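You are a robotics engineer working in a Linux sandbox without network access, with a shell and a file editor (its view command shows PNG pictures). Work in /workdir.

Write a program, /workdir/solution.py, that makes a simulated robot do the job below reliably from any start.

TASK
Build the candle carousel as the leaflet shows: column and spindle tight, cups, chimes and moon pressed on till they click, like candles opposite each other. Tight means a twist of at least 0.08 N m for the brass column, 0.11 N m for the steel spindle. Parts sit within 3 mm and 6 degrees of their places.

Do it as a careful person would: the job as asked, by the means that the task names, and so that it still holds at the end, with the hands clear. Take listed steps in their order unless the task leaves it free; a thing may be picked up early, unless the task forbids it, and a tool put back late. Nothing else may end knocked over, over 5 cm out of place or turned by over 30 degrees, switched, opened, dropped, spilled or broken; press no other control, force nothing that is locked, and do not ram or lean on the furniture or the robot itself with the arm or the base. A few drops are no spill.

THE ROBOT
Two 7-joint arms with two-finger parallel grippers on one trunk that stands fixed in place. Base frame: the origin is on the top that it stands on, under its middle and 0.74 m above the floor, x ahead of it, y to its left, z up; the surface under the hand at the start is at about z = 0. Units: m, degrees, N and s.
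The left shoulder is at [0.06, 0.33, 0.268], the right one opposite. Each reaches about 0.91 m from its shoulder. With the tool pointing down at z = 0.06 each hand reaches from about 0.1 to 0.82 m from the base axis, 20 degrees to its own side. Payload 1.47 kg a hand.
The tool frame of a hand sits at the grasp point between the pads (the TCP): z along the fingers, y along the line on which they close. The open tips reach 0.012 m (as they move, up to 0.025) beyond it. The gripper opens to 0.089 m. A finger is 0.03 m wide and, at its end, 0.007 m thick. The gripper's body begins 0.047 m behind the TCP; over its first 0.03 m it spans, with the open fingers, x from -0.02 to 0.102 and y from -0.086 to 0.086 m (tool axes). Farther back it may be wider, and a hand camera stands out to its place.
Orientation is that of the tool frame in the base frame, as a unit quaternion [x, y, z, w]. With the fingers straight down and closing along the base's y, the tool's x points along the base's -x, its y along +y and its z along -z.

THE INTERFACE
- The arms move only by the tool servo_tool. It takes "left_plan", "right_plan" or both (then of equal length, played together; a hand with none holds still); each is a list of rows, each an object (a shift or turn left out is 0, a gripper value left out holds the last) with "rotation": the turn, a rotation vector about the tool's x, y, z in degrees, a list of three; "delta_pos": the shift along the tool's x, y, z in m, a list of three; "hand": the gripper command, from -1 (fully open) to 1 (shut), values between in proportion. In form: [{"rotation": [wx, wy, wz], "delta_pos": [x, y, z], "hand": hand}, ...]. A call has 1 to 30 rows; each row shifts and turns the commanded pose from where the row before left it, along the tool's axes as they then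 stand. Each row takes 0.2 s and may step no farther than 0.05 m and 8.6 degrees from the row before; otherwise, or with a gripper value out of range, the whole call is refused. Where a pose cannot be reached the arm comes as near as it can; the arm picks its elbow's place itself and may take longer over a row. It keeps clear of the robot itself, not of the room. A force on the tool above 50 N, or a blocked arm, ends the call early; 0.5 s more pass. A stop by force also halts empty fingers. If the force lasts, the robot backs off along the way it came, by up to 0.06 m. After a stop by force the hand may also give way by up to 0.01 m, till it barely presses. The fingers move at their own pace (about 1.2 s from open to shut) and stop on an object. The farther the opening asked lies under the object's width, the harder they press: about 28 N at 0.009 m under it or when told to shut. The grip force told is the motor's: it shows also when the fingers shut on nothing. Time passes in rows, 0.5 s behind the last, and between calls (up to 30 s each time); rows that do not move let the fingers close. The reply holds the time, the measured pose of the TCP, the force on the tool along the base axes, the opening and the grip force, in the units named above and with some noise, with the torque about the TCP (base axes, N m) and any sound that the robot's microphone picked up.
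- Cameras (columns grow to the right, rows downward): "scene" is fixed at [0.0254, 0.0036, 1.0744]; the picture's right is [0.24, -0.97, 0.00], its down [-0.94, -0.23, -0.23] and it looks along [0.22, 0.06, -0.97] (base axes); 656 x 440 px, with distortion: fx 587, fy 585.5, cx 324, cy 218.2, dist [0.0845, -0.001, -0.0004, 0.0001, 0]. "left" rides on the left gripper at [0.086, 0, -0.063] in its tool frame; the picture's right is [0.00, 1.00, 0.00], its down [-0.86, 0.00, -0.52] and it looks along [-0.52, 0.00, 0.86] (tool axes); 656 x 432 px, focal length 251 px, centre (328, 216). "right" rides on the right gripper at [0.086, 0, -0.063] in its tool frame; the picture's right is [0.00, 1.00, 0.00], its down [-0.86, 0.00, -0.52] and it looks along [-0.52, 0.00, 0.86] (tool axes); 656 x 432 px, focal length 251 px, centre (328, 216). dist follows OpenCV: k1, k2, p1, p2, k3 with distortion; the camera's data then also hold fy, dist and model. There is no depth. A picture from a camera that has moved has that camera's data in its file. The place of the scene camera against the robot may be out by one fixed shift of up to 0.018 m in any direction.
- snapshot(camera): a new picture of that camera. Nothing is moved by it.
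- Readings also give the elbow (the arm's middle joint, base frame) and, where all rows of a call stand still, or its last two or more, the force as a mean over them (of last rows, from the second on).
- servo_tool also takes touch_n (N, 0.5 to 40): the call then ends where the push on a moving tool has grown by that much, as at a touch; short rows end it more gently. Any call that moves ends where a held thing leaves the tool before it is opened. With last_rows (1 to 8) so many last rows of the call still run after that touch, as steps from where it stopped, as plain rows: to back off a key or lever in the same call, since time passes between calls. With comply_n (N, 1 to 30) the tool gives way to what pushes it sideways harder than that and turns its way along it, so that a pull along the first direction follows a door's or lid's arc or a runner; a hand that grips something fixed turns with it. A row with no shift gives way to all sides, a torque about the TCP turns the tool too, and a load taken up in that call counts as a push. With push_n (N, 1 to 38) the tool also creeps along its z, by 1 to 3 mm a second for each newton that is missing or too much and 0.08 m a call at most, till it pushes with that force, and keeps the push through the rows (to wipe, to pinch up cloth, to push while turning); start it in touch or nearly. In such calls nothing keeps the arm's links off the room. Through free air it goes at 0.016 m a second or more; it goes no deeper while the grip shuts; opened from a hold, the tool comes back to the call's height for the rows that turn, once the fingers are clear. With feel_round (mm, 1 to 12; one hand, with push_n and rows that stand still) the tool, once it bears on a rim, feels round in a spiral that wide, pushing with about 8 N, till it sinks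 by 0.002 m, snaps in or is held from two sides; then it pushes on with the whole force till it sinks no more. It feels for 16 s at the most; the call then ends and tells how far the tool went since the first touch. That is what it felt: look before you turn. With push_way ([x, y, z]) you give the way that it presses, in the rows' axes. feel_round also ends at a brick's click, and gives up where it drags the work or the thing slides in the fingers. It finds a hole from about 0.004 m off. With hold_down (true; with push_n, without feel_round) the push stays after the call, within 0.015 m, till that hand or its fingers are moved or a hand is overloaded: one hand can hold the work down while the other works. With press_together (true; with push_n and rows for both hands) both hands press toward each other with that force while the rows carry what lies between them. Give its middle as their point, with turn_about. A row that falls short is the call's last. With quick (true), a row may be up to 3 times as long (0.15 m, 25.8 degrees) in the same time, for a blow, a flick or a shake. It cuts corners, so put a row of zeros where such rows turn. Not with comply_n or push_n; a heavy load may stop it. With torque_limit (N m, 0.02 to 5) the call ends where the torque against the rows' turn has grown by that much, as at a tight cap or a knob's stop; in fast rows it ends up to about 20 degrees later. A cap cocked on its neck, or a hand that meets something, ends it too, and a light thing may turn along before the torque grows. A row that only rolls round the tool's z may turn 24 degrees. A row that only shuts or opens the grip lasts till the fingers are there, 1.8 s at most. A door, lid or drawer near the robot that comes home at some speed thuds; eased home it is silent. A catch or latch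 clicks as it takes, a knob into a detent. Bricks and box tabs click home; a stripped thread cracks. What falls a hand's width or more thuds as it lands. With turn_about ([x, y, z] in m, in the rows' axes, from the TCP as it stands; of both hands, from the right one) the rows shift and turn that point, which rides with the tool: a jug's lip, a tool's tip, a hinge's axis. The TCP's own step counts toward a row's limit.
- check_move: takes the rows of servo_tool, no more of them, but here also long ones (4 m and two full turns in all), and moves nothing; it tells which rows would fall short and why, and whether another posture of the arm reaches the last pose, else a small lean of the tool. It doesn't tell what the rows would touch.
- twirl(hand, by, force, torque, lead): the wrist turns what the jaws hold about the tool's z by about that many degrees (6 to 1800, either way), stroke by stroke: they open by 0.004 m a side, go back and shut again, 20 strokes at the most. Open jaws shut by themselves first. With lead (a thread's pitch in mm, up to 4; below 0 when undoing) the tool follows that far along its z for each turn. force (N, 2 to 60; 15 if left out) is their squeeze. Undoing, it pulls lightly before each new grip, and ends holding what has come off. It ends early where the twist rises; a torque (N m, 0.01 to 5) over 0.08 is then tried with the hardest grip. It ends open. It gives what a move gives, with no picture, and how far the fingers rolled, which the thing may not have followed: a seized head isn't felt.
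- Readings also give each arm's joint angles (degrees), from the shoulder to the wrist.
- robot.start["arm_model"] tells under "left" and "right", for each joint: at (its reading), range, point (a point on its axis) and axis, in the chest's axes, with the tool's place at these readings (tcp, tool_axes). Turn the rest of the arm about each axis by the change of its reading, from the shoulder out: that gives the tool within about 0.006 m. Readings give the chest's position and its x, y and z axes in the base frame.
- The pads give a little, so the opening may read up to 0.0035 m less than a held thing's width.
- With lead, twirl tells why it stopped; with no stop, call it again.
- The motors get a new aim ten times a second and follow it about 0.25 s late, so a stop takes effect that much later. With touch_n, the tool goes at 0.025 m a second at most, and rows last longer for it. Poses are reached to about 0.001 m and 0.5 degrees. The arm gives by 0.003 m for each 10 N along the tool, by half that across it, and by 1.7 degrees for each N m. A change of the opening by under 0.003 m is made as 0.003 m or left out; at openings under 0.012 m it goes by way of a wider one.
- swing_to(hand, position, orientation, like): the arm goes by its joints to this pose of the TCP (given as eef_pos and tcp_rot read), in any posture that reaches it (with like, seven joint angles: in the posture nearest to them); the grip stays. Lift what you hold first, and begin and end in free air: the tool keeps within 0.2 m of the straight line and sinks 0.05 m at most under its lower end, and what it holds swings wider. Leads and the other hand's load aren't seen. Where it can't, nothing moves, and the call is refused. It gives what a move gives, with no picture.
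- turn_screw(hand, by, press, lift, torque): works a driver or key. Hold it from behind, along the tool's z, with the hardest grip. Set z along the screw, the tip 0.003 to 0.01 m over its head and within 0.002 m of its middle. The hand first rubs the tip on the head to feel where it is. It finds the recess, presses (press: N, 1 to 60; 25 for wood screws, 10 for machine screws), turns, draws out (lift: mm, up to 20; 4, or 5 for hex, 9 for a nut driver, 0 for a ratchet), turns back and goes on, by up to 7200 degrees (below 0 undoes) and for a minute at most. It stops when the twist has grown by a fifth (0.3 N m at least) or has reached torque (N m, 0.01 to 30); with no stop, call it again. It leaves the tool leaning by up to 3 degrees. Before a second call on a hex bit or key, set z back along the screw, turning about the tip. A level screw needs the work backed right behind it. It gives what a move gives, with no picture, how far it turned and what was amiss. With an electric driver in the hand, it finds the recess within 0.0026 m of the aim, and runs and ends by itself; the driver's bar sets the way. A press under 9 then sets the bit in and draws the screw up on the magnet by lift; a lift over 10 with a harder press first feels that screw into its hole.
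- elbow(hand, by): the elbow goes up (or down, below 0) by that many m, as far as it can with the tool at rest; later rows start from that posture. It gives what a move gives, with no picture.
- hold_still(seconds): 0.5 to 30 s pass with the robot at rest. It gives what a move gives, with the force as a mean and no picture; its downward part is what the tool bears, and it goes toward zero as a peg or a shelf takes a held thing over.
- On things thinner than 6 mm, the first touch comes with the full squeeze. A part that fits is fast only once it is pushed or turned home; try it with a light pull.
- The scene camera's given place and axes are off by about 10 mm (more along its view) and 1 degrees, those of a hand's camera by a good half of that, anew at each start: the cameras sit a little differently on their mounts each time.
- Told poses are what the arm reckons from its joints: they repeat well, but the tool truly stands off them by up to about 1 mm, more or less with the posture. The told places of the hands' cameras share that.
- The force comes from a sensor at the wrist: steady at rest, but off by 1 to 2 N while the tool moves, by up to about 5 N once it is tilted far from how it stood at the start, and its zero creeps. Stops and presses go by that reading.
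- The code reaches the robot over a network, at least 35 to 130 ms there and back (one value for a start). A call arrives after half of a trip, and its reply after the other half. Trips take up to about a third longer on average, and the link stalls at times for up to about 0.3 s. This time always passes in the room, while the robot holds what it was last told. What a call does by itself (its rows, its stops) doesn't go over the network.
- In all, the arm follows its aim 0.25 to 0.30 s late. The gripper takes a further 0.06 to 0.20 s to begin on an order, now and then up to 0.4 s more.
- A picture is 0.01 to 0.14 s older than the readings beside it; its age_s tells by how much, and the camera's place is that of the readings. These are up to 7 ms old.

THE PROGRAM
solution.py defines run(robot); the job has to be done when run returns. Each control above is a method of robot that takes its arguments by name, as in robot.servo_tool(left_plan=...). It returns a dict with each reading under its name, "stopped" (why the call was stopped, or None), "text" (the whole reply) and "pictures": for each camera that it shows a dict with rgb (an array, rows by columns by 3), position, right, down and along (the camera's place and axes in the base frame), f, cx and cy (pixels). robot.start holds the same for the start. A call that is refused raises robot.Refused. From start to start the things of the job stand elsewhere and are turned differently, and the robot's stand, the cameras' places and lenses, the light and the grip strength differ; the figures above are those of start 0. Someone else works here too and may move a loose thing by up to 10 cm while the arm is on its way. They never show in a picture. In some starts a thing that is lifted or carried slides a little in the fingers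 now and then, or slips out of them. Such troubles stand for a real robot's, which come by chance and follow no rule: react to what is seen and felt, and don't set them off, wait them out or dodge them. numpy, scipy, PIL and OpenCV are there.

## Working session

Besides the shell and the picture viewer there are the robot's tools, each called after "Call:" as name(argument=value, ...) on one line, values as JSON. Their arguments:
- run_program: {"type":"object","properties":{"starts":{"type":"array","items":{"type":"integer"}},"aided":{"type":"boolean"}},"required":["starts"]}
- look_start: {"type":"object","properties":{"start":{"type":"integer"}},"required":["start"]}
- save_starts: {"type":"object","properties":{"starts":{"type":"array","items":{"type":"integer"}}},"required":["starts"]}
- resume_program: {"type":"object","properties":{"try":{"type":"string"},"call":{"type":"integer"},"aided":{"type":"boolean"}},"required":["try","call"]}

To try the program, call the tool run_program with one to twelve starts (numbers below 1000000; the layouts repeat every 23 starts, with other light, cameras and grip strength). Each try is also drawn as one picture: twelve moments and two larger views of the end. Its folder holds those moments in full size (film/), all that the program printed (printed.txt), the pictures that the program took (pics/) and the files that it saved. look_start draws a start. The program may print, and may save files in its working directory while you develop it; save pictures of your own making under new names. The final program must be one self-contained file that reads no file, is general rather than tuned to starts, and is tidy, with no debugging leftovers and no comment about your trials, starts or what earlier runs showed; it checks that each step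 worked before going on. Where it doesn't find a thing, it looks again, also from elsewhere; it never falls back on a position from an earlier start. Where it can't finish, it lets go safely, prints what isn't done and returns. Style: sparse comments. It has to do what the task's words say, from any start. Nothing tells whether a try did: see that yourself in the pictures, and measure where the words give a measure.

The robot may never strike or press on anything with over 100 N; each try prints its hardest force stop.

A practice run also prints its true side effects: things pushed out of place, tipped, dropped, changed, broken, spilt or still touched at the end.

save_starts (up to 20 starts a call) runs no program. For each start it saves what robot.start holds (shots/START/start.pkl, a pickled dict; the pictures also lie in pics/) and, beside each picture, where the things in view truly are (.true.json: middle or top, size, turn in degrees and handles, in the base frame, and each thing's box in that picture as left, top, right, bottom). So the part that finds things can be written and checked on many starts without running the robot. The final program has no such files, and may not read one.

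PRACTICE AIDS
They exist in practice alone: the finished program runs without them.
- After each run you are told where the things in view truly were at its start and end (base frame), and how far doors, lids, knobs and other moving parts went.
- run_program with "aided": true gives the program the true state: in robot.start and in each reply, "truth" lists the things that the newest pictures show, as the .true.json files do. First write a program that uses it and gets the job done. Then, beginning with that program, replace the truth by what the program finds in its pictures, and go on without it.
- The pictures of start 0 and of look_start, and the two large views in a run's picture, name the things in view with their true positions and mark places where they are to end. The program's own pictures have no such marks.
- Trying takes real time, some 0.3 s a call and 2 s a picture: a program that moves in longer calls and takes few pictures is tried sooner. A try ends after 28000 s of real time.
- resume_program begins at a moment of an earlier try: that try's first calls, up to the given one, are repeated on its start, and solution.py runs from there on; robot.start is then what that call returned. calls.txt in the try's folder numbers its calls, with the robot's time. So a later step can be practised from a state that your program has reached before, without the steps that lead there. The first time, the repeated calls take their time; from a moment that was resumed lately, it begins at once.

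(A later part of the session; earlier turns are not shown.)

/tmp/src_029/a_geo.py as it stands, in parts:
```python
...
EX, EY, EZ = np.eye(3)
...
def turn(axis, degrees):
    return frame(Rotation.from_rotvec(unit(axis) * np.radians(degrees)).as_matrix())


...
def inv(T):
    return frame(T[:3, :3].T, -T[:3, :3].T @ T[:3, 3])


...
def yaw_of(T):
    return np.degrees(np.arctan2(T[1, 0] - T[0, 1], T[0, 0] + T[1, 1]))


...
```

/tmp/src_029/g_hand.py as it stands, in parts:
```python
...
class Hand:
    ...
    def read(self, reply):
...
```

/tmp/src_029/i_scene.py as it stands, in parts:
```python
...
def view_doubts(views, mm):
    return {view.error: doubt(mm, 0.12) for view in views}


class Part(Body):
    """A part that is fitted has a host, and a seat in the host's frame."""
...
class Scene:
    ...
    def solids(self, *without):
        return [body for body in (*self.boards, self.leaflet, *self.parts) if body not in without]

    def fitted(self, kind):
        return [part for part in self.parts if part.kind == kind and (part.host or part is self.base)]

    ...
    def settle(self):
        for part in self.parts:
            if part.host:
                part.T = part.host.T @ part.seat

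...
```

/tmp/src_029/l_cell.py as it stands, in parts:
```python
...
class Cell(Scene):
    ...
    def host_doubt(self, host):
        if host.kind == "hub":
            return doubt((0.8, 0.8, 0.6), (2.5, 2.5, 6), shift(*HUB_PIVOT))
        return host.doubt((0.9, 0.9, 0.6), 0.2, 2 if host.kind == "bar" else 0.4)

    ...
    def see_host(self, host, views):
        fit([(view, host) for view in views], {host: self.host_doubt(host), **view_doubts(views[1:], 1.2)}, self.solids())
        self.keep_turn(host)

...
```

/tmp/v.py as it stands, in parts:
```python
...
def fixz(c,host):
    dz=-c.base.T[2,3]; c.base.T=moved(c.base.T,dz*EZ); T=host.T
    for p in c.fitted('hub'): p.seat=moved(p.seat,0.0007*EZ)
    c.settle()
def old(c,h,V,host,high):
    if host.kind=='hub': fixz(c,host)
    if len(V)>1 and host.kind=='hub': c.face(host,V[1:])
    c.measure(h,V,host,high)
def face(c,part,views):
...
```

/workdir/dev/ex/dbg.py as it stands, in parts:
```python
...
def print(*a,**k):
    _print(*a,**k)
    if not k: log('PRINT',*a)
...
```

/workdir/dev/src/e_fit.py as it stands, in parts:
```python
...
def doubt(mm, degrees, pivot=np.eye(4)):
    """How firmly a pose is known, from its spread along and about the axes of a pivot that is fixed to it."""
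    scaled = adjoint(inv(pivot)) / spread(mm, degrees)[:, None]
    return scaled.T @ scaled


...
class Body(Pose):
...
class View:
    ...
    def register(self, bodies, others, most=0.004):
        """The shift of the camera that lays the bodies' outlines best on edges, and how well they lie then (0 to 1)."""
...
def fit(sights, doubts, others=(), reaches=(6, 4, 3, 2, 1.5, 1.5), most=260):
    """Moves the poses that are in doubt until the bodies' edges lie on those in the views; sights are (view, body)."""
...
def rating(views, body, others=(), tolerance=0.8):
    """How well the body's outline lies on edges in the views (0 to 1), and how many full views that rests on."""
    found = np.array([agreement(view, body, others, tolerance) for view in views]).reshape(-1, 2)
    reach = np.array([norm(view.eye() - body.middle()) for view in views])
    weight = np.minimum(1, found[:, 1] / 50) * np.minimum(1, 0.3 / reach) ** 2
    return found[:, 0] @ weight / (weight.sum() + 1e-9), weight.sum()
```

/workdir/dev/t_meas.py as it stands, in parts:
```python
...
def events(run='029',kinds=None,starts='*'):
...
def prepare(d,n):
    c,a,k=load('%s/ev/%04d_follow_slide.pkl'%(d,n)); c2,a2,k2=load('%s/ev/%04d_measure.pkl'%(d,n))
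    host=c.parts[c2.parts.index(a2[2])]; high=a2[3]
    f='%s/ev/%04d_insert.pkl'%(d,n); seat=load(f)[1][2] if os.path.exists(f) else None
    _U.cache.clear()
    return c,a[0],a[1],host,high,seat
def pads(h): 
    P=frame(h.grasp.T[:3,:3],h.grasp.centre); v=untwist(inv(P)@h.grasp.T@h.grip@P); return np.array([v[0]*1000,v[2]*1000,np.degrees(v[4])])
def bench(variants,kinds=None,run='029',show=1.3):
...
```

```bash
cd /workdir; python3 - <<'E'
s=open('/tmp/v.py').read()
s=s[:s.index('VERB=1')]+'''VERB=0
def make(reg,reaches,mm=1.5,useface=True):
  M=[]
  def new(c,h,V,host,high):
    part=h.held
    if host.kind=='hub':
        fixz(c,host)
        if len(V)>1 and useface: face(c,host,V[1:])
    if reg:
        for v in V[1:]: v.error.T=v.error.T@v.register([host,part] if reg==1 else [host],c.solids())[0]
    errors={**view_doubts(V[1:],1.5),**view_doubts(high,0.3)}
    fit([(v,part) for v in V]+[(v,host) for v in (*V,*high)],{part:h.grasp.doubt(mm,2*mm if part.shape.turned else 1.2),host:c.host_doubt(host),**errors},c.solids(),reaches)
    h.grip=inv(h.tool)@part.T
    M.append((rating(V,host,c.solids())[0],rating(V,part,c.solids())[0],*abs(pads(h))))
  new.M=M; return new
R=(6,4,3,2,1.5,1.5)
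VAR=eval(sys.argv[1])
bench(VAR,['vane'],show=2.2)
for k,f in VAR.items(): print(k,np.percentile(f.M,(5,20,50,90,100),axis=0).T.round(2).tolist())
'''
open('/tmp/v.py','w').write(s)
E
export OMP_NUM_THREADS=1; (python3 /tmp/v.py "{'noreg':make(0,R),'reg':make(1,R),'reghost':make(2,R)}" > /tmp/a.txt 2>&1 & python3 /tmp/v.py "{'noreg.8':make(0,R,0.8),'reg.8':make(1,R,0.8),'noface':make(0,R,0.8,False)}" > /tmp/b.txt 2>&1; wait); cat /tmp/a.txt /tmp/b.txt
```

```text
start11 907 vane 1 False [16.  19.   1.4] [16.  18.8  1.4] [16.  19.   1.4]
start12 988 vane 0 False [ 2.1 -3.   0.6] [ 1.5 -2.9  0.3] [ 1.5 -2.9  0.3]
start15 919 vane 0 True [0.6 0.1 0.1] [ 2.3 -0.7  0.7] [ 0.6 -0.1  0. ]
start16 1220 vane 0 True [-1.5  1.6  0.4] [-1.6  1.5  0.4] [-0.8  2.5  0.7]
start16 1280 vane 0 True [-1.8  1.8 -0.8] [-2.1  1.9 -1.3] [-1.9  1.9 -1. ]
_start2 1077 vane 0 True [ 2.2 -0.5  1. ] [ 2.2 -0.5  1.1] [ 2.2 -0.5  1.1]
_start7 869 vane 0 False [ 1.1 -5.4  5.5] [ 1.2 -5.4  5.6] [ 1.1 -5.4  5.6]
_start7 908 vane 1 False [ 0.1 -3.2  1.6] [ 0.4 -3.3  2.1] [ 0.4 -3.3  2.1]
_start7 966 vane 0 False [0.9 2.9 1.1] [1.  3.  1.1] [1.  3.  1.1]
noreg
   vane     n58 mean [0.31 0.04 0.46] lat med 0.96 p90 2.35 max 24.8 z sd 0.88 tilt max 4.4
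reg
   vane     n58 mean [0.38 0.03 0.46] lat med 0.97 p90 2.52 max 24.7 z sd 0.92 tilt max 4.5
reghost
   vane     n58 mean [0.36 0.03 0.46] lat med 0.97 p90 2.63 max 24.8 z sd 0.91 tilt max 4.4
noreg [[0.59, 0.67, 0.72, 0.8, 0.83], [0.61, 0.66, 0.71, 0.76, 0.81], [0.06, 0.19, 0.46, 1.2, 3.12], [0.09, 0.21, 0.51, 1.41, 3.78], [0.03, 0.13, 0.42, 1.32, 4.21]]
reg [[0.58, 0.67, 0.73, 0.81, 0.83], [0.6, 0.66, 0.71, 0.76, 0.81], [0.04, 0.19, 0.45, 1.16, 3.43], [0.06, 0.14, 0.51, 1.36, 3.87], [0.05, 0.1, 0.43, 1.3, 4.27]]
reghost [[0.58, 0.67, 0.72, 0.81, 0.83], [0.6, 0.66, 0.71, 0.76, 0.81], [0.05, 0.19, 0.45, 1.16, 3.44], [0.06, 0.15, 0.52, 1.39, 3.9], [0.05, 0.1, 0.41, 1.29, 4.16]]
start11 907 vane 1 False [15.8 19.   1.4] [15.9 18.9  1.4] [15.8 19.   1.4]
start12 988 vane 0 False [ 2.1 -3.   0.6] [ 1.2 -2.8  0. ] [ 2.1 -3.   0.6]
start15 919 vane 0 True [ 0.7 -0.1  0.2] [ 2.3 -0.5  0.7] [ 0.7 -0.1  0.2]
start16 1280 vane 0 True [-1.8  1.8 -1. ] [-2.   1.8 -1.1] [-1.8  1.8 -1. ]
_start2 1077 vane 0 True [ 1.7 -0.5  0.8] [ 2.5 -0.4  1.2] [ 1.7 -0.5  0.8]
_start7 869 vane 0 False [ 0.8 -5.3  5. ] [ 0.9 -5.3  5.3] [ 0.8 -5.3  5. ]
_start7 908 vane 1 False [ 1.2 -3.1  3.2] [ 1.2 -3.2  3.5] [ 1.8 -5.3  3.1]
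_start7 966 vane 0 False [0.9 2.9 1.1] [1.  3.  1.1] [0.9 2.9 1.1]
_start8 1040 vane 0 False [ 2.  -1.4  0.3] [ 2.2 -1.5  0.1] [ 2.  -1.4  0.3]
noreg.8
   vane     n58 mean [0.4  0.1  0.49] lat med 1.05 p90 2.47 max 24.7 z sd 0.89 tilt max 3.9
reg.8
   vane     n58 mean [0.46 0.   0.49] lat med 0.99 p90 2.68 max 24.7 z sd 0.96 tilt max 4.1
noface
   vane     n58 mean [0.4  0.06 0.48] lat med 0.99 p90 2.47 max 24.7 z sd 0.89 tilt max 3.9
noreg.8 [[0.6, 0.66, 0.72, 0.81, 0.83], [0.61, 0.66, 0.71, 0.77, 0.81], [0.05, 0.19, 0.42, 0.91, 2.83], [0.05, 0.16, 0.45, 1.26, 3.71], [0.02, 0.11, 0.4, 1.41, 3.63]]
reg.8 [[0.57, 0.66, 0.72, 0.81, 0.84], [0.58, 0.66, 0.71, 0.77, 0.81], [0.04, 0.18, 0.41, 0.89, 3.07], [0.03, 0.18, 0.44, 1.16, 3.76], [0.03, 0.12, 0.47, 1.43, 3.8]]
noface [[0.62, 0.66, 0.72, 0.81, 0.83], [0.61, 0.66, 0.71, 0.77, 0.81], [0.05, 0.19, 0.42, 0.91, 2.83], [0.04, 0.15, 0.45, 1.26, 3.71], [0.02, 0.11, 0.39, 1.41, 3.63]]
```

```bash
cd /workdir; python3 - <<'E'
s=open('/tmp/v.py').read()
s=s[:s.index('VERB=0')]+'''VERB=0
rng=np.random.default_rng(1); R=[]
for d,n,kind,i,last,final in events('029',['vane'],sys.argv[1]):
    c,h,V,host,high,seat=prepare(d,n)
    if len(V)<2: continue
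    fixz(c,host); T0,S0=host.T,host.seat; nr=len(c.fitted('vane')); res=[]
    pert=rng.choice([-14,10,25,-30]+[72,-100,150]*(nr>0))
    for p in (0,pert):
        for f in (lambda:c.face(host,V[1:]),lambda:(face(c,host,V[1:]),c.see_host(host,V[1:]))):
            host.seat=S0@turn(EZ,p); c.settle(); f(); y=yaw_of(inv(T0)@host.T); res.append(y if nr else (y+36)%72-36)
    R.append(res)
    if np.ptp(res)>3: print(d[-7:],n,nr,pert,np.round(res))
R=np.array(R); print(len(R),'bad',(abs(R-np.median(R,1)[:,None])>3).sum(0))
if sys.argv[1]=='?':
    c,h,V,host,high,seat=prepare('/workdir/runs/029_start2',880); old(c,h,V,host,high); print(pads(h))
'''
open('/tmp/v2.py','w').write(s)
E
export OMP_NUM_THREADS=1; (python3 /tmp/v2.py "?" > /tmp/a.txt 2>&1 & python3 /tmp/v2.py "??" > /tmp/b.txt 2>&1; wait); cat /tmp/a.txt /tmp/b.txt
```

```text
_start2 1021 0 -14 [ -0.  -0. -13.  -0.]
_start2 1162 3 150 [  0.   0.   0. 144.]
_start2 1211 4 10 [  1.   1. 145.   0.]
_start6 834 1 150 [ -1.  -1. 143. 143.]
_start6 932 4 -100 [  1.   1.   1. -71.]
_start7 908 1 -30 [  2.   7.   7. -27.]
_start7 1045 4 -30 [ 0.  1. 13.  1.]
_start8 897 1 -100 [  1.   1. -71. -71.]
_start8 927 2 -14 [ -1.  -1. 143.  -1.]
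_start8 1040 4 -14 [-0. -0. -8. -0.]
_start8 1056 4 -30 [80.  4. 83. 76.]
_start8 1069 4 150 [-145.   -0. -143. -143.]
_start8 1081 4 -14 [  -2.   -2. -146.   -2.]
_start9 853 1 25 [-1. -1. -1. 27.]
_start9 884 2 150 [  1.   6.   1. 145.]
_start9 945 4 -30 [  -1.   -1. -145.  -73.]
39 bad [ 3  5 10  8]
[ 0.79  0.02 -0.18]
start11 807 1 150 [  1.   1.   1. 145.]
start11 866 3 25 [ 0. -6. -0. -0.]
start11 897 4 150 [  1.   1. 151. 151.]
start11 907 4 25 [ -1.  -1. -74. -74.]
start11 926 4 10 [-86. -14. -86. -86.]
start15 851 1 -100 [  -2.   -2.   -2. -101.]
start15 885 2 -100 [  -1.   -1.    0. -102.]
start15 969 4 -100 [   1.    1. -143. -143.]
start16 1034 1 -30 [-157.    3. -163.   35.]
start16 1056 1 -14 [-0. -0. 48. -0.]
start16 1066 1 25 [-51. -67. -64. -68.]
start16 1220 3 150 [  1.   7. 145. 145.]
34 bad [6 7 6 8]
```

```bash
cd /workdir; python3 - <<'E'
s=open('/tmp/v.py').read()
s=s[:s.index('VERB=0')]+'''VERB=0
rng=np.random.default_rng(1); R=[]; Y=[]
def hubyaw(c,part,views,widest=36):
    riders=[r for r in c.parts if r.host is part]; others=c.solids(part,*riders)
    def merit(T):
        bodies=[Body(part.shape,T),*(Body(r.shape,T@r.seat) for r in riders)]
        return rating(views,bodies[0],others+bodies,1.5)[0], np.mean([v.register(bodies[:1],others+bodies)[1] for v in views]), np.mean([v.register(bodies,others)[1] for v in views])
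    yaws=np.arange(-widest,widest+1,4); m=np.array([merit(part.T@turn(EZ,y)) for y in yaws])
    return yaws[(m-0.0007*abs(yaws)[:,None]).argmax(0)]
for d,n,kind,i,last,final in events('029',['vane'],sys.argv[1]):
    c,h,V,host,high,seat=prepare(d,n)
    if len(V)<2: continue
    fixz(c,host); riders=c.fitted('vane'); S0=host.seat
    y0=hubyaw(c,host,V[1:]); p=rng.choice([-14,10,25,-22]); host.seat=S0@turn(EZ,p); c.settle(); y1=hubyaw(c,host,V[1:])+p
    y=np.median([*y0,*y1]); Y.append(np.r_[y0,y1]-y)
    host.seat=S0@turn(EZ,y); c.settle(); c.see_host(host,V[1:]); c.settle()
    if not riders: continue
    others=c.solids(*riders); m=[]
    for k in range(5):
        B=[Part('vane',host.T@turn(EZ,72*k)@r.seat) for r in riders]; row=[]
        for views in (V[1:],V):
            if views is V: pass
            else: fit([(v,b) for v in views for b in B],{b:doubt(0.5,1.5) for b in B},others,(4,2.5,1.5),140)
            r=np.array([rating(views,b,others+B) for b in B]); row.append((r[:,0]-0.42)@np.minimum(1,r[:,1]))
        m.append(row)
    m=np.array(m); mar=m[0]-m[1:].max(0); R.append(mar)
    if mar.min()<0.1: print(d[-7:],n,len(riders),m.T.round(2).tolist())
print('yaw bad',(abs(np.array(Y))>5).sum(0),len(Y),'margins',np.percentile(R,(10,25,50),axis=0).T)
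'''
open('/tmp/v2.py','w').write(s)
E
export OMP_NUM_THREADS=1; (python3 /tmp/v2.py "?" > /tmp/a.txt 2>&1 & python3 /tmp/v2.py "??" > /tmp/b.txt 2>&1; wait); cat /tmp/a.txt /tmp/b.txt
```

```text
_start7 869 1 [[0.42, -0.26, -0.16, 0.02, -0.12], [0.11, -0.29, -0.24, 0.14, -0.17]]
_start7 1045 4 [[-0.1, -0.66, -0.17, -0.28, -0.26], [-0.53, -0.83, -0.51, -0.58, -0.55]]
_start8 1040 4 [[0.55, 0.12, 0.15, 0.56, 0.17], [-0.08, -0.29, -0.28, -0.06, -0.29]]
_start8 1056 4 [[0.36, 0.42, 0.24, -0.04, 0.01], [-0.18, -0.08, -0.31, -0.21, -0.24]]
_start8 1069 4 [[0.78, 0.71, 0.87, 1.52, 0.91], [0.09, 0.17, 0.12, 0.57, 0.22]]
_start8 1081 4 [[0.13, -0.42, -0.19, 0.25, 0.03], [-0.27, -0.48, -0.35, -0.24, -0.32]]
_start9 945 4 [[1.02, 0.72, 0.62, 0.88, 0.82], [0.32, 0.27, 0.17, 0.29, 0.21]]
yaw bad [3 1 1 3 2 2] 39 margins [[-0.02  0.2   0.34]
 [-0.03  0.08  0.18]]
start11 907 4 [[0.93, 0.94, 0.99, 0.95, 1.34], [0.43, 0.48, 0.44, 0.37, 0.77]]
start11 926 4 [[1.01, 1.02, 1.08, 1.11, 1.56], [0.49, 0.37, 0.44, 0.42, 0.84]]
start12 1092 4 [[0.07, -0.16, 0.24, 0.19, -0.41], [-0.03, -0.24, 0.07, -0.12, -0.46]]
start15 919 3 [[0.7, 0.29, 0.28, 0.51, 0.02], [0.23, -0.04, -0.02, 0.18, -0.17]]
start15 969 4 [[1.34, 1.01, 1.07, 1.17, 1.01], [0.83, 0.57, 0.73, 0.82, 0.67]]
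start16 1034 1 [[-0.24, -0.13, -0.18, -0.16, -0.21], [-0.26, -0.18, -0.24, -0.26, -0.2]]
start16 1045 1 [[-0.17, -0.2, 0.28, -0.16, -0.19], [-0.22, -0.27, 0.13, -0.21, -0.2]]
start16 1056 1 [[0.09, 0.0, -0.11, -0.09, -0.12], [-0.06, -0.26, -0.2, -0.11, -0.19]]
start16 1066 1 [[-0.18, -0.15, -0.12, -0.2, 0.0], [-0.21, -0.22, -0.09, -0.22, -0.26]]
start16 1220 3 [[0.5, -0.12, 0.4, 0.04, -0.04], [0.19, -0.09, 0.15, -0.12, -0.12]]
yaw bad [3 1 1 4 2 3] 34 margins [[-0.23  0.1   0.29]
 [-0.16  0.03  0.2 ]]
```

```bash
cd /workdir; wc -l dev/src/*.py; cat dev/src/l_cell.py
```

```text
   125 dev/src/a_geo.py
   164 dev/src/b_shape.py
   104 dev/src/c_parts.py
   110 dev/src/d_kin.py
   225 dev/src/e_fit.py
   165 dev/src/f_space.py
   242 dev/src/g_hand.py
   166 dev/src/h_find.py
   220 dev/src/i_scene.py
   115 dev/src/j_grasp.py
   134 dev/src/k_plan.py
   591 dev/src/l_cell.py
  2361 total


# ---------------------------------------------------------------- the job

# Where each hand looks to survey its side of the table: x, the distance to its side, and the heading toward the middle.
SURVEY = [(0.32, 0.04, 20), (0.3, 0.04, 110), (0.33, 0.24, 80), (0.3, 0.27, 0), (0.45, 0.27, 0), (0.4, 0.25, -60),
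          (0.24, 0.2, 170), (0.11, 0.16, 160), (0.15, 0.44, 170)]
FIRM = 0.165  # N m, safely over the twist that either thread needs
PECKS = np.vstack([circle(0, 0, n=1), circle(0.55 * MM, 0, n=5)[[0, 2, 4, 1, 3]], circle(MM, 0, n=7)[[1, 4, 0, 3, 6, 2, 5]]])


class Cell(Scene):
    def __init__(self, robot):
        super().__init__()
        self.robot, self.clicked, self.failures, self.rng = robot, False, 0, np.random.default_rng(0)
        self.last_seen, self.flaws = None, []
        self.hands = {name: Hand(self, name, robot.start["arm_model"][name]) for name in HANDS}
        for hand in self.hands.values():
            hand.read(robot.start)

    def call(self, name, **arguments):
        reply = getattr(self.robot, name)(**arguments)
        self.clicked |= any(sound in str(reply.get("heard")) for sound in ("snap", "click"))
        if "left_eef_pos" in reply:
            for hand in self.hands.values():
                hand.read(reply)
        for hand in self.hands.values():
            if hand.held and (hand.opening < hand.grasp.width / 2 or "left the tool" in str(reply["stopped"])):
                part, hand.held, hand.aim = hand.held, None, hand.T
                self.parts.remove(part)
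                self.last_seen = part.middle() * (1, 1, 0)
                raise Trouble(f"the {part.kind} slipped out of the fingers")
        return reply

    def luck(self):
        """After failures, choices are varied."""
        return self.rng.random() * min(self.failures, 3) * 0.4

    def nearest(self, point):
        return sorted(self.hands.values(), key=lambda hand: norm(hand.arm.shoulder - point))

    # ------------------------------------------------------------ looking

    def look(self, hand, points, distance, heading=None, leans=(0, 20), unlike=(), subjects=()):
        if heading is None:
            heading = yaw_of(hand.T @ inv(DOWN)) + 100 * self.luck()
        options = viewpoints(hand, np.atleast_2d(points), distance, heading, leans, unlike, subjects)
        for number, (T, way) in enumerate(itertools.islice(options, 7)):
            if hand.travel(way, 12 if number < 5 else 60):
                if apart(T, hand.T)[0] > 0.003:
                    hand.line(T)
                return hand.snap()
        return None

    def look_round(self, points, distance, count, subjects=(), leans=(0, 20, 40)):
        """Views of the points from several sides."""
        middle, views = np.atleast_2d(points).mean(0), []
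        for hand in self.nearest(middle):
            if hand.held or len(views) == count:
                continue
            hand.other.park(middle)
            while len(views) < count:
                view = self.look(hand, points, distance, None, leans, [v.eye() for v in views], subjects)
                if not view:
                    break
                views.append(view)
        return views

    def scan(self, hand, looks, distance, turned=0):
        hand.other.park()
        hand.jaws(WIDE)
        for x, aside, heading in looks:
            if aside * hand.side < self.wall.T[1, 3]:
                if view := self.look(hand, (x, aside * hand.side, 0.02), distance, turned - heading * hand.side, (0,)):
                    yield view

    def survey(self):
        left, right = self.hands.values()
        views = [hand.snap() for hand in (left, right)]
        for hand, view in zip((left, right), views):
            hand.calibrate(view)
        self.locate_wall(views)
        for turned in (0, 40, -40):
            views = list(self.scan(right, SURVEY, 0.27, turned))
            for view in self.scan(left, SURVEY, 0.27, turned):
                views.append(view)
                self.locate_wall(views[-4:])
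            if self.locate_fixtures(views):
                self.locate_wall(views)
                return self.search(views)
        raise Trouble("the base and the boards weren't found")

    def inspect(self, part):
        """Measures a loose part anew from close by, or forgets it if it isn't there; gives it and the views."""
        views = self.look_round(part.skin(24), 0.12 + part.shape.radius, 2, [part])
        self.parts.remove(part)
        self.last_seen = part.middle()
        searches = [self.searching(views, material) for material in KINDS[part.kind][0].split()]
        best = max((self.judge(search, part.kind, part.shape, part.T) for search in searches), key=merit_of)
        for number, search in enumerate(searches * 3):
            if views and (best.merit < 0.55 or number == 0 and (best.merit < 0.7 or tilt_of(best.T) > 8)):
                best = self.match(search, [part.kind], part.middle(), best)
        if best.merit < 0.45 or self.taken(best.skin()):
            return None, views
        self.parts.append(best)
        return best, views

    def search(self, views=(), kind=None):
        """Looks for missing parts in the views and round the last place; for the kind also all over, ever closer."""
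        def more_views():
            yield views
            if self.last_seen is not None:
                yield self.look_round(self.last_seen * (1, 1, 0) + 0.03 * EZ, 0.26, 4)
            first = self.last_seen if self.last_seen is not None else -EY
            for distance, looks in ((0.24, [(x, y, 50 + heading) for x, y, heading in SURVEY]),
                                    (0.19, [(x, y, heading) for y in (0.08, 0.24, 0.4) for x in (0.1, 0.27, 0.44)
                                            for heading in (0, 120)])):
                for hand in self.nearest(first):
                    if kind and not self.loose(kind):
                        yield list(self.scan(hand, looks, distance, 100 * self.luck()))

        batches = more_views()
        while self.missing() and (batch := next(batches, None)) is not None:
            known = list(self.parts)
            if batch:
                self.identify(batch)
            for part in [part for part in self.parts if part not in known and part.merit < 0.68]:
                self.inspect(part)
        self.last_seen = None

    def check_carousel(self, views):
        """Measures the carousel anew, and looks for it if it isn't where it was."""
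        base, before = self.base, self.base.T
        fit([(view, base) for view in views], {base: doubt((2, 2, 0.2), (0.03, 0.03, 0.7))}, self.solids(), (4, 3, 2, 1.5))
        merit, weight = rating(views, base, self.solids())
        if merit < 0.45 and weight > 0.2:
            base.T = before
            return False
        self.settle()
        return True

    def find_carousel(self):
        """Looks for the carousel round its last place, of which the hands keep well clear meanwhile."""
        before, ratings = self.base.T, {}
        self.clutter = [Body(Solid([rod(190, 0, self.top() / MM, n=12)], 30), before)]
        try:
            views = self.look_round(self.base.middle(), 0.33 + self.top() / 2, 3, self.parts)
        finally:
            self.clutter = []
        if self.check_carousel(views):
            return
        found = self.locate_base(views).T
        for yaw in sorted(range(0, 360, 90), key=lambda yaw: apart(found @ turn(EZ, yaw), before)[1]):
            self.base.T = found @ turn(EZ, yaw)
            self.settle()
            ratings[yaw] = sum(rating(views, part, self.solids(), 2)[0] for part in self.carousel()) - 0.05 * len(ratings)
        self.base.T = found @ turn(EZ, max(ratings, key=ratings.get))
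        if not self.check_carousel(views):
            self.base.T = before
            self.settle()
            raise Trouble("the carousel wasn't found")

    def host_doubt(self, host):
        if host.kind == "hub":
            return doubt((0.8, 0.8, 0.6), (2.5, 2.5, 6), shift(*HUB_PIVOT))
        return host.doubt((0.9, 0.9, 0.6), 0.2, 2 if host.kind == "bar" else 0.4)

    def face(self, part, views):
        """Finds how the hub or the bar is turned, which may be far from how it was; vanes tell the hub's sockets apart."""
        riders = [rider for rider in self.parts if rider.host is part]
        others, widest = self.solids(part, *riders), 12 if part.kind == "bar" else 180 if riders else 36

        def merit(T):
            bodies = [Body(part.shape, T), *(Body(rider.shape, T @ rider.seat) for rider in riders)]
            merits = [rating(views, body, others + bodies, 1.5 if body is bodies[0] else 3)[0] for body in bodies]
            return (merits[0] + np.mean(merits)) / 2

        if (least := merit(part.T) + 0.06) < 0.76:
            best = max((part.T @ turn(EZ, yaw) for yaw in range(-widest, widest + 1, 4)), key=merit)
            part.T = best if merit(best) > least else part.T
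        self.see_host(part, views)
        for rider in riders:
            rider.T = part.T @ rider.seat

    def follow_slide(self, hand, views):
        """Takes over where the held part is seen, if views from two sides show that it has slid between the pads."""
        part, pads = hand.held, frame(hand.grasp.T[:3, :3], hand.grasp.centre)
        others = self.solids(part)

        def refined(T):
            seen = Part(part.kind, T)
            fit([(view, seen) for view in views], {seen: hand.grasp.doubt(1.5, 2.5), **view_doubts(views[1:], 1.2)}, others)
            seen.merit = min(rating([view], seen, others)[0] for view in views) / 2 + rating(views, seen, others)[0] / 2
            return seen

        if len(views) < 2 or (still := refined(part.T)).merit > 0.68:
            return
        slides = itertools.product(np.arange(-9, 10, 3) * MM, np.arange(-6, 13, 3) * MM, range(-30, 31, 6))
        tries = [part.T @ pads @ shift(x, 0, z) @ turn(EY, a) @ inv(pads) for x, z, a in slides]
        tries.sort(key=lambda T: -rating(views, Body(part.shape, T), others, 2.5)[0])
        best = max(map(refined, tries[:6]), key=merit_of)
        if best.merit > max(0.45, still.merit + 0.1):
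            part.T, hand.grip = best.T, inv(hand.tool) @ best.T

    def measure(self, hand, views, host, earlier):
        """Measures how the part sits in the hand, and where its host is, in the frame of the first view."""
        part = hand.held
        doubts = {part: hand.grasp.doubt(1.5, 3), host: self.host_doubt(host),
                  **view_doubts(views[1:], 1.5), **view_doubts(earlier, 0.3)}
        fit([(view, part) for view in views] + [(view, host) for view in (*views, *earlier)], doubts, self.solids())
        hand.grip = inv(hand.tool) @ part.T
        self.keep_turn(host)
        return rating(views, part, self.solids())[0]

    def see_host(self, host, views):
        fit([(view, host) for view in views], {host: self.host_doubt(host), **view_doubts(views[1:], 1.2)}, self.solids())
        self.keep_turn(host)

    # ------------------------------------------------------------ fetching

    def choose(self, kind):
        """A loose part of the kind, freshly seen."""
        for _ in range(4):
            if not self.loose(kind):
                self.search((), kind)
            if not self.loose(kind):
                break
            part, views = self.inspect(min(self.loose(kind), key=lambda p: abs(p.T[1, 3]) - (15 < tilt_of(p.T) < 45) + self.luck()))
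            if part:
                return part, views
            self.search(views)
        self.misses.clear()
        raise Trouble(f"no {kind} was found")

    def approach(self, hand, part, grasp, run):
        """Goes the last stretch to the grasp, feeling its way, and closes."""
        goal = part.T @ grasp.T
        hand.line(goal @ shift(0, 0, -min(run, 0.025)), step=0.015)
        hand.backing = run
        if hand.line(goal, step=0.005, touch_n=6):
            if apart(goal, hand.tool)[0] > 0.003:
                raise Trouble(f"the fingers met something on their way to the {part.kind}")
            hand.move(-0.0006 * goal[:3, 2])
        hand.close_on(part, grasp)

    def pick(self, hand, part, views, grasp, way, run):
        hand.withdraw()
        hand.jaws(grasp.wide)
        hand.follow(way)
        hand.line(part.T @ grasp.T @ shift(0, 0, -run))
        view, before = hand.snap(), part.middle()
        fit([(v, part) for v in (view, *views)], {part: part.doubt(1.5, 2, 3), **view_doubts(views, 0.6)},
            self.solids(), (4, 3, 2, 1.5))
        merit, weight = rating([view], part, self.solids())
        if norm(part.middle() - before) > 0.004 or merit < 0.35 and weight > 0.3:
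            raise Trouble(f"the {part.kind} isn't where it was")
        pivot = None if part.shape is shape_of(part.kind) else apply(part.T, (0, 0, 0.012 - part.T[2, 3]))
        self.approach(hand, part, grasp, run)
        if Space(hand).sweep([moved(hand.T, 0.004 * EZ), moved(hand.T, 0.15 * EZ)], hand.opening) > 0:
            hand.backing = 0.0
        hand.lift(0.003 if hand.backing and pivot is None else 0.017, pivot)
        hand.withdraw()

    def hand_over(self, giver):
        taker, part = giver.other, giver.held
        taker.park()
        plan = cheapest(meetings(giver, part, giver.grasp, giver.grip, fitting_costs(taker, part)), 3)
        if not plan:
            raise Trouble(f"the {part.kind} can't be handed over")
        _, hold, tool, way = plan
        giver.follow(way)
        giver.line(tool)
        views = [giver.snap()]
        goal = part.T @ hold.T
        taker.jaws(hold.wide)
        taker.follow(Space(taker).way([goal @ shift(0, 0, -0.05), goal], hold.wide, margin=0.001))
        seen = Part(part.kind, part.T)
        for run in (0.05, 0.022):
            taker.line(seen.T @ hold.T @ shift(0, 0, -run))
            taker.backing = 0.05 - run
            views.append(taker.snap())
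            if len(views) == 2:
                self.follow_slide(giver, views)
                seen.T = part.T
            fit([(view, seen) for view in views], {seen: seen.doubt(1.5, 2, 2), **view_doubts(views[:1], 1.2)},
                self.solids(part), (5, 4, 3, 2, 1.5))
        if rating(views, seen, self.solids(part))[0] < 0.35:
            raise Trouble(f"the {part.kind} isn't in the hand as it was")
        self.approach(taker, seen, hold, 0.022)
        giver.let_go()
        giver.backing, taker.backing = 0.05, 0.0
        self.parts[self.parts.index(part)] = seen
        giver.withdraw()
        return taker

    def fetch(self, kind):
        """Brings a part of the kind into a hand that can fit it and gives that hand, or only lays it out better."""
        part, views = self.choose(kind)

        def direct(hand):
            fitting = fitting_costs(hand, part)
            for cost, hold, *rest in picks(hand, part, holds_of(kind), lambda hold: fitting(hold) < np.inf):
                yield cost + fitting(hold), hold, *rest

        def indirect(hand):
            def usable(grasp):
                return grasp.fits(part.shape) and any(takeovers(kind, grasp, inv(grasp.T), fitting))

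            fitting = fitting_costs(hand.other, part)
            for cost, grasp, *rest in itertools.islice(picks(hand, part, pinches_of(part), usable), 6):
                if meeting := next(meetings(hand, part, grasp, inv(grasp.T), fitting), None):
                    yield cost + meeting[0], grasp, *rest

        def anyhow(hand):
            return picks(hand, part, pinches_of(part), lambda grasp: grasp.fits(part.shape))

        def dragging(hand):
            return drags(hand, part)

        hands = [hand for hand in self.nearest(part.middle()) if norm(hand.arm.shoulder - part.middle()) < 0.85]
        for (options, tries), hand in itertools.product(((direct, 6), (indirect, 3), (anyhow, 6), (dragging, 3)), hands):
            hand.other.park(part.middle())
            if plan := cheapest(options(hand), tries):
                if options is dragging:
                    return self.drag(hand, part, *plan[1:])
                self.pick(hand, part, views, *plan[1:])
                return hand if options is direct else self.hand_over(hand) if options is indirect else self.set_down(hand)
        raise Trouble(f"the {kind} lies where it can't be grasped")

    def drag(self, hand, part, tool, by, way):
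        hand.withdraw()
        hand.jaws(0)
        hand.follow(way)
        hand.line(moved(tool, 0.008 * EZ), step=0.02, rest=2)
        lowest = apply(tool, hand.gripper().shape.corners)[:, 2].min() - self.floor(part.middle())
        if hand.line(moved(tool, -lowest * EZ), step=0.0015, touch_n=4):
            hand.move(by, step=0.004)
            part.T = moved(part.T, by)
        hand.withdraw()

    def set_down(self, hand):
        """Lays what the hand holds on an open spot, upright if it can."""
        space, load, part = Space(hand), hand.load(), hand.held
        level = [aligning(part.T[:3, 2], EZ) @ frame(hand.T[:3, :3]), frame(hand.T[:3, :3]),
                 aligning(hand.T[:3, 2], -EZ) @ frame(hand.T[:3, :3])]
        attitude = next(T for T in level if T[2, 2] < -0.6)
        spots = np.array([(x, y * hand.side, 0) for x in np.arange(0.2, 0.47, 0.02) for y in np.arange(0.04, 0.4, 0.02)])
        spots[:, 2] = self.floor(spots)
        room = np.minimum(self.openness(spots, part), 0.075) - 0.05 * norm(spots - (0.34, 0.18 * hand.side, 0))
        best = [spots[i] for i in np.argsort(-room) if spots[i, 2] != 0.014][:12]
        for spot, yaw in itertools.product(best, (0, 90, -90, 180)):
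            T = turn(EZ, yaw) @ attitude
            lowest = np.vstack([apply(T @ load.T, load.shape.corners), apply(T, hand.gripper().shape.corners)])[:, 2].min()
            T = moved(T, spot + (0.006 - lowest) * EZ - apply(T, load.middle()) * (1, 1, 0))
            if (way := space.way([T], hand.grasp.wide, load)) and hand.travel(way):
                if hand.line(T, step=0.005, rest=2, touch_n=5) and hand.T[2, 3] > T[2, 3] + 0.02:
                    continue
                hand.move(-0.03 * EZ, step=0.002, touch_n=3)
                hand.let_go()
                return hand.withdraw()
        raise Trouble(f"there is no place to lay the {part.kind} down")

    # ------------------------------------------------------------ fitting

    def hover(self, hand, host, seat):
        """The tool's pose in which the part hangs just over its seat."""
        return moved(host.T @ seat @ inv(hand.grip), (JOINTS[hand.held.kind].clear + 6) * MM * EZ)

    def bring(self, hand):
        """Carries the part over a seat, and gives the host, the seat and a view of them from higher up."""
        part = hand.held
        for _ in range(4):
            hand.other.park()
            plan = cheapest(seatings(hand, part, hand.grasp, hand.grip), 5)
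            if not plan:
                raise Trouble(f"the {part.kind} can't be fitted in this grip")
            _, host, seat, way = plan
            hand.follow(way)
            view = hand.snap()
            view.screens.append(Body(part.shape, part.T))
            if not self.check_carousel([view]):
                self.find_carousel()
                continue
            if part.kind != "vane":
                self.see_host(host, [view])
            if alike(way.poses[1], hover := self.hover(hand, host, seat)):
                hand.line(moved(hover, 0.01 * EZ), step=0.025)
                if hand.line(hover, step=0.003, touch_n=5):
                    hand.move(0.006 * EZ)
                return host, seat, view
            self.settle()
        raise Trouble("the carousel doesn't stand still")

    def insert(self, hand, host, seat, offsets):
        """Lowers the part at each of the offsets until it is home, or on its thread; tells whether it is."""
        joint, goal = JOINTS[hand.held.kind], host.T @ seat @ inv(hand.grip)
        up, left = (host.T @ seat)[:3, 2], joint.clear * MM
        for offset in offsets:
            T = moved(goal, offset)
            hand.line(moved(T, (left + 0.003) * up), step=0.005, rest=2)
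            hand.zero, self.clicked = hand.force, False
            if not hand.line(moved(T, -0.004 * up), step=0.0015, touch_n=4):
                break
            left = (hand.tool[:3, 3] - goal[:3, 3]) @ up
            if not joint.torque and (joint.click or MM < left < joint.mouth * MM):
                hand.shove(T, 10)
                left = (hand.tool[:3, 3] - goal[:3, 3]) @ up
            if left < joint.mouth * MM and joint.click:
                hand.shove(T, 40)
                if not self.clicked:
                    raise Trouble(f"the {hand.held.kind} didn't click")
            if self.clicked or left < (joint.mouth if joint.torque else 1.8) * MM:
                return True
            hand.move(0.003 * up, step=0.003)
        hand.line(self.hover(hand, host, seat), step=0.005)
        return False

    def bites(self, hand, axis):
        """Gives the part its first turn without letting go, and tries with a light pull whether its thread holds."""
        def spin(degrees, lead=0.0):
            turns = np.linspace(0, degrees, int(abs(degrees) / 8.4) + 2)[1:]
            hand.servo([shift(*axis, -lead * a / 360) @ turn(EZ, -a) @ shift(*-axis) @ hand.aim for a in turns])

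        hand.other.park()
        hand.move(0.0008 * EZ, rest=2)
        back = hand.free_roll(-1)
        spin(back)
        hand.move(-0.0008 * EZ)
        stroke = hand.free_roll(1)
        spin(stroke, 0.0008)
        hand.move(0.0026 * EZ, step=0.001, rest=3)
        pulling = hand.force[2]
        if pulling < hand.zero[2] - 1.5:
            hand.move(0.3 * MM * (pulling - hand.zero[2]) * EZ)
            return True
        hand.move(0.014 * EZ, step=0.005)
        spin(-stroke - back)
        return False

    def screw(self, hand, part, axis):
        """Turns the part home stroke by stroke, until the wrist feels well over the twist that is asked for."""
        grasp, needed, idle, greatest = hand.grasp, JOINTS[part.kind].torque, [], []
        self.flaws.append(f"the {part.kind} may not be tight")
        hand.line(moved(pointing(yaw_of(hand.T @ inv(DOWN))), (*axis, hand.tool[2, 3])), step=0.004)
        for _ in range(24):
            hand.roll(hand.free_roll(-1), rest=2)
            idle.append(hand.moment[2])
            hand.jaws(0)
            if abs(hand.opening - grasp.width) > 0.003:
                hand.jaws(grasp.wide)
                break
            hand.roll(hand.free_roll(1) - 20, 0.0008, rest=2, torque_limit=0.09)
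            twists = [hand.moment[2] - np.median(idle[-7:])]
            while len(twists) < 14 and max(twists) < FIRM and (len(twists) < 3 or max(twists[-3:]) > 0.045):
                hand.roll(3, rest=2)
                twists.append(hand.moment[2] - np.median(idle[-7:]))
            hand.jaws(grasp.wide)
            idle.append(hand.moment[2])
            if np.median(twists[-3:]) > 0.06:
                greatest.append(max(twists))
                if max(greatest) > FIRM or len(greatest) == 3:
                    break
        if max(greatest, default=0) > needed + 0.025:
            self.flaws.pop()

    def sits(self, part, views):
        """Whether the views show a part in its seat."""
        seen, host = Part(part.kind, part.T), Part(part.host.kind, part.host.T)
        others = self.solids(part, part.host)
        fit([(view, body) for view in views for body in (seen, host)],
            {seen: seen.doubt(2.5, 3, 4), host: self.host_doubt(host), **view_doubts(views[1:], 1.2)}, others, (5, 3, 2, 1.5))
        miss = inv(part.seat) @ inv(host.T) @ seen.T
        merit = rating(views, seen, [*others, host])[0]
        if merit < 0.4 or norm(miss[:3, 3]) > 0.0025 or tilt_of(miss) > 6 or part.kind == "bar" and abs(yaw_of(miss)) > 4:
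            return False
        part.T = part.host.T @ inv(host.T) @ seen.T
        self.keep_turn(part)
        self.settle()
        return True

    def align(self, hand):
        """Tries the part on a seat, watched by the other hand, until it is in; gives the host and the seat."""
        part, watcher, joint, eyes = hand.held, hand.other, JOINTS[hand.held.kind], []
        host, seat, high = self.bring(hand)
        for offsets in (PECKS[:4], PECKS[[0, 4, 5, 6, 7]], PECKS[[0, 8, 9, 10, 11, 12]], PECKS[:6]):
            planned = self.hover(hand, host, seat)
            mouth = apply(host.T @ seat, lathe((0.006, joint.clear * MM), (0.006, joint.clear * MM + 0.012), n=6))
            unlike = [apply(hand.T, hand.camera[:3, 3]), *eyes[-1:]]
            watched = self.look(watcher, mouth, 0.17, -90 * watcher.side, (40, 25, 55), unlike, [part, host])
            views = [hand.snap()] + [watched] * bool(watched)
            eyes += [view.eye() for view in views[1:]]
            self.follow_slide(hand, views)
            if watched and host.kind == "hub":
                self.face(host, [watched])
            if self.measure(hand, views, host, [high]) < 0.3:
                raise Trouble(f"the {part.kind} isn't in the hand as it was")
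            if not alike(planned, self.hover(hand, host, seat)):
                self.settle()
                host, seat, high = self.bring(hand)
            elif self.insert(hand, host, seat, offsets) and (not joint.torque or self.bites(hand, (host.T @ seat)[:2, 3])):
                return host, seat
        raise Trouble(f"the {part.kind} didn't go in")

    def place(self, hand):
        part, watcher, screwed = hand.held, hand.other, JOINTS[hand.held.kind].torque
        host, seat = self.align(hand)
        axis = (host.T @ seat)[:2, 3]
        hand.let_go()
        self.attach(part, host, seat)
        if screwed:
            self.screw(hand, part, axis)
        watched = watcher.snap()
        watcher.park()
        hand.move(0.02 * EZ, step=0.008)
        hand.withdraw()
        if not self.sits(part, [hand.snap(), watched]):
            self.recheck(part)

    def recheck(self, part):
        """Takes a closer look at a part that should be in its seat; if it isn't, it counts as loose again."""
        views = self.look_round(part.skin(24), 0.19, 3, [part], (30, 10, 45))
        self.check_carousel(views)
        for hub in self.fitted("hub"):
            self.face(hub, views)
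        if not self.sits(part, views):
            self.detach(part)
            raise Trouble(f"the {part.kind} isn't in its seat")

    def review(self):
        """Looks the whole carousel over."""
        views = self.look_round(self.base.middle() + 0.08 * EZ, 0.32, 3, self.carousel(), (20, 40, 0))
        if not self.check_carousel(views):
            self.find_carousel()
        for kind in ("bar", "hub"):
            self.face(*self.fitted(kind), views)
        if abs((yaw_of(self.fitted("bar")[0].seat) + 45) % 90 - 45) > 5.5:
            self.flaws.append("the bar isn't midway between the cups")
        for part in [part for part in self.parts if part.host]:
            merit, weight = rating(views, part, self.solids(), 2)
            if merit < 0.35 and weight > 0.4:
                self.recheck(part)

    def recover(self):
        for hand in self.hands.values():
            if not hand.held:
                hand.park()
        for hand in self.hands.values():
            if hand.held:
                hand.withdraw()
                self.set_down(hand)
                hand.park()

    def advance(self):
        """Does the next step; tells whether there was none left."""
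        if self.failures:
            self.recover()
        if not self.base:
            self.survey()
        elif self.failures:
            self.search()
        for kind in self.unfitted()[:1]:
            holder = self.fetch(kind) or self.fetch(kind) or self.fetch(kind)
            if not holder:
                raise Trouble(f"the {kind} doesn't come to lie well")
            self.place(holder)
            return False
        self.review()
        return True

    def build(self):
        for _ in range(70):
            try:
                if self.advance():
                    return
                self.failures = 0
            except Trouble as trouble:
                print(f"Trouble: {trouble}.")
                self.failures += 1
                if self.failures > 8:
                    return


def run(robot):
    cell = Cell(robot)
    cell.build()
    try:
        cell.recover()
    except Trouble as trouble:
        cell.flaws.append(f"the hands aren't clear, as {trouble}")
    undone = [f"a {kind} isn't fitted" for kind in cell.unfitted()] + cell.flaws
    print(f"Not done: {'; '.join(undone)}." if undone else "The carousel is built.")
```

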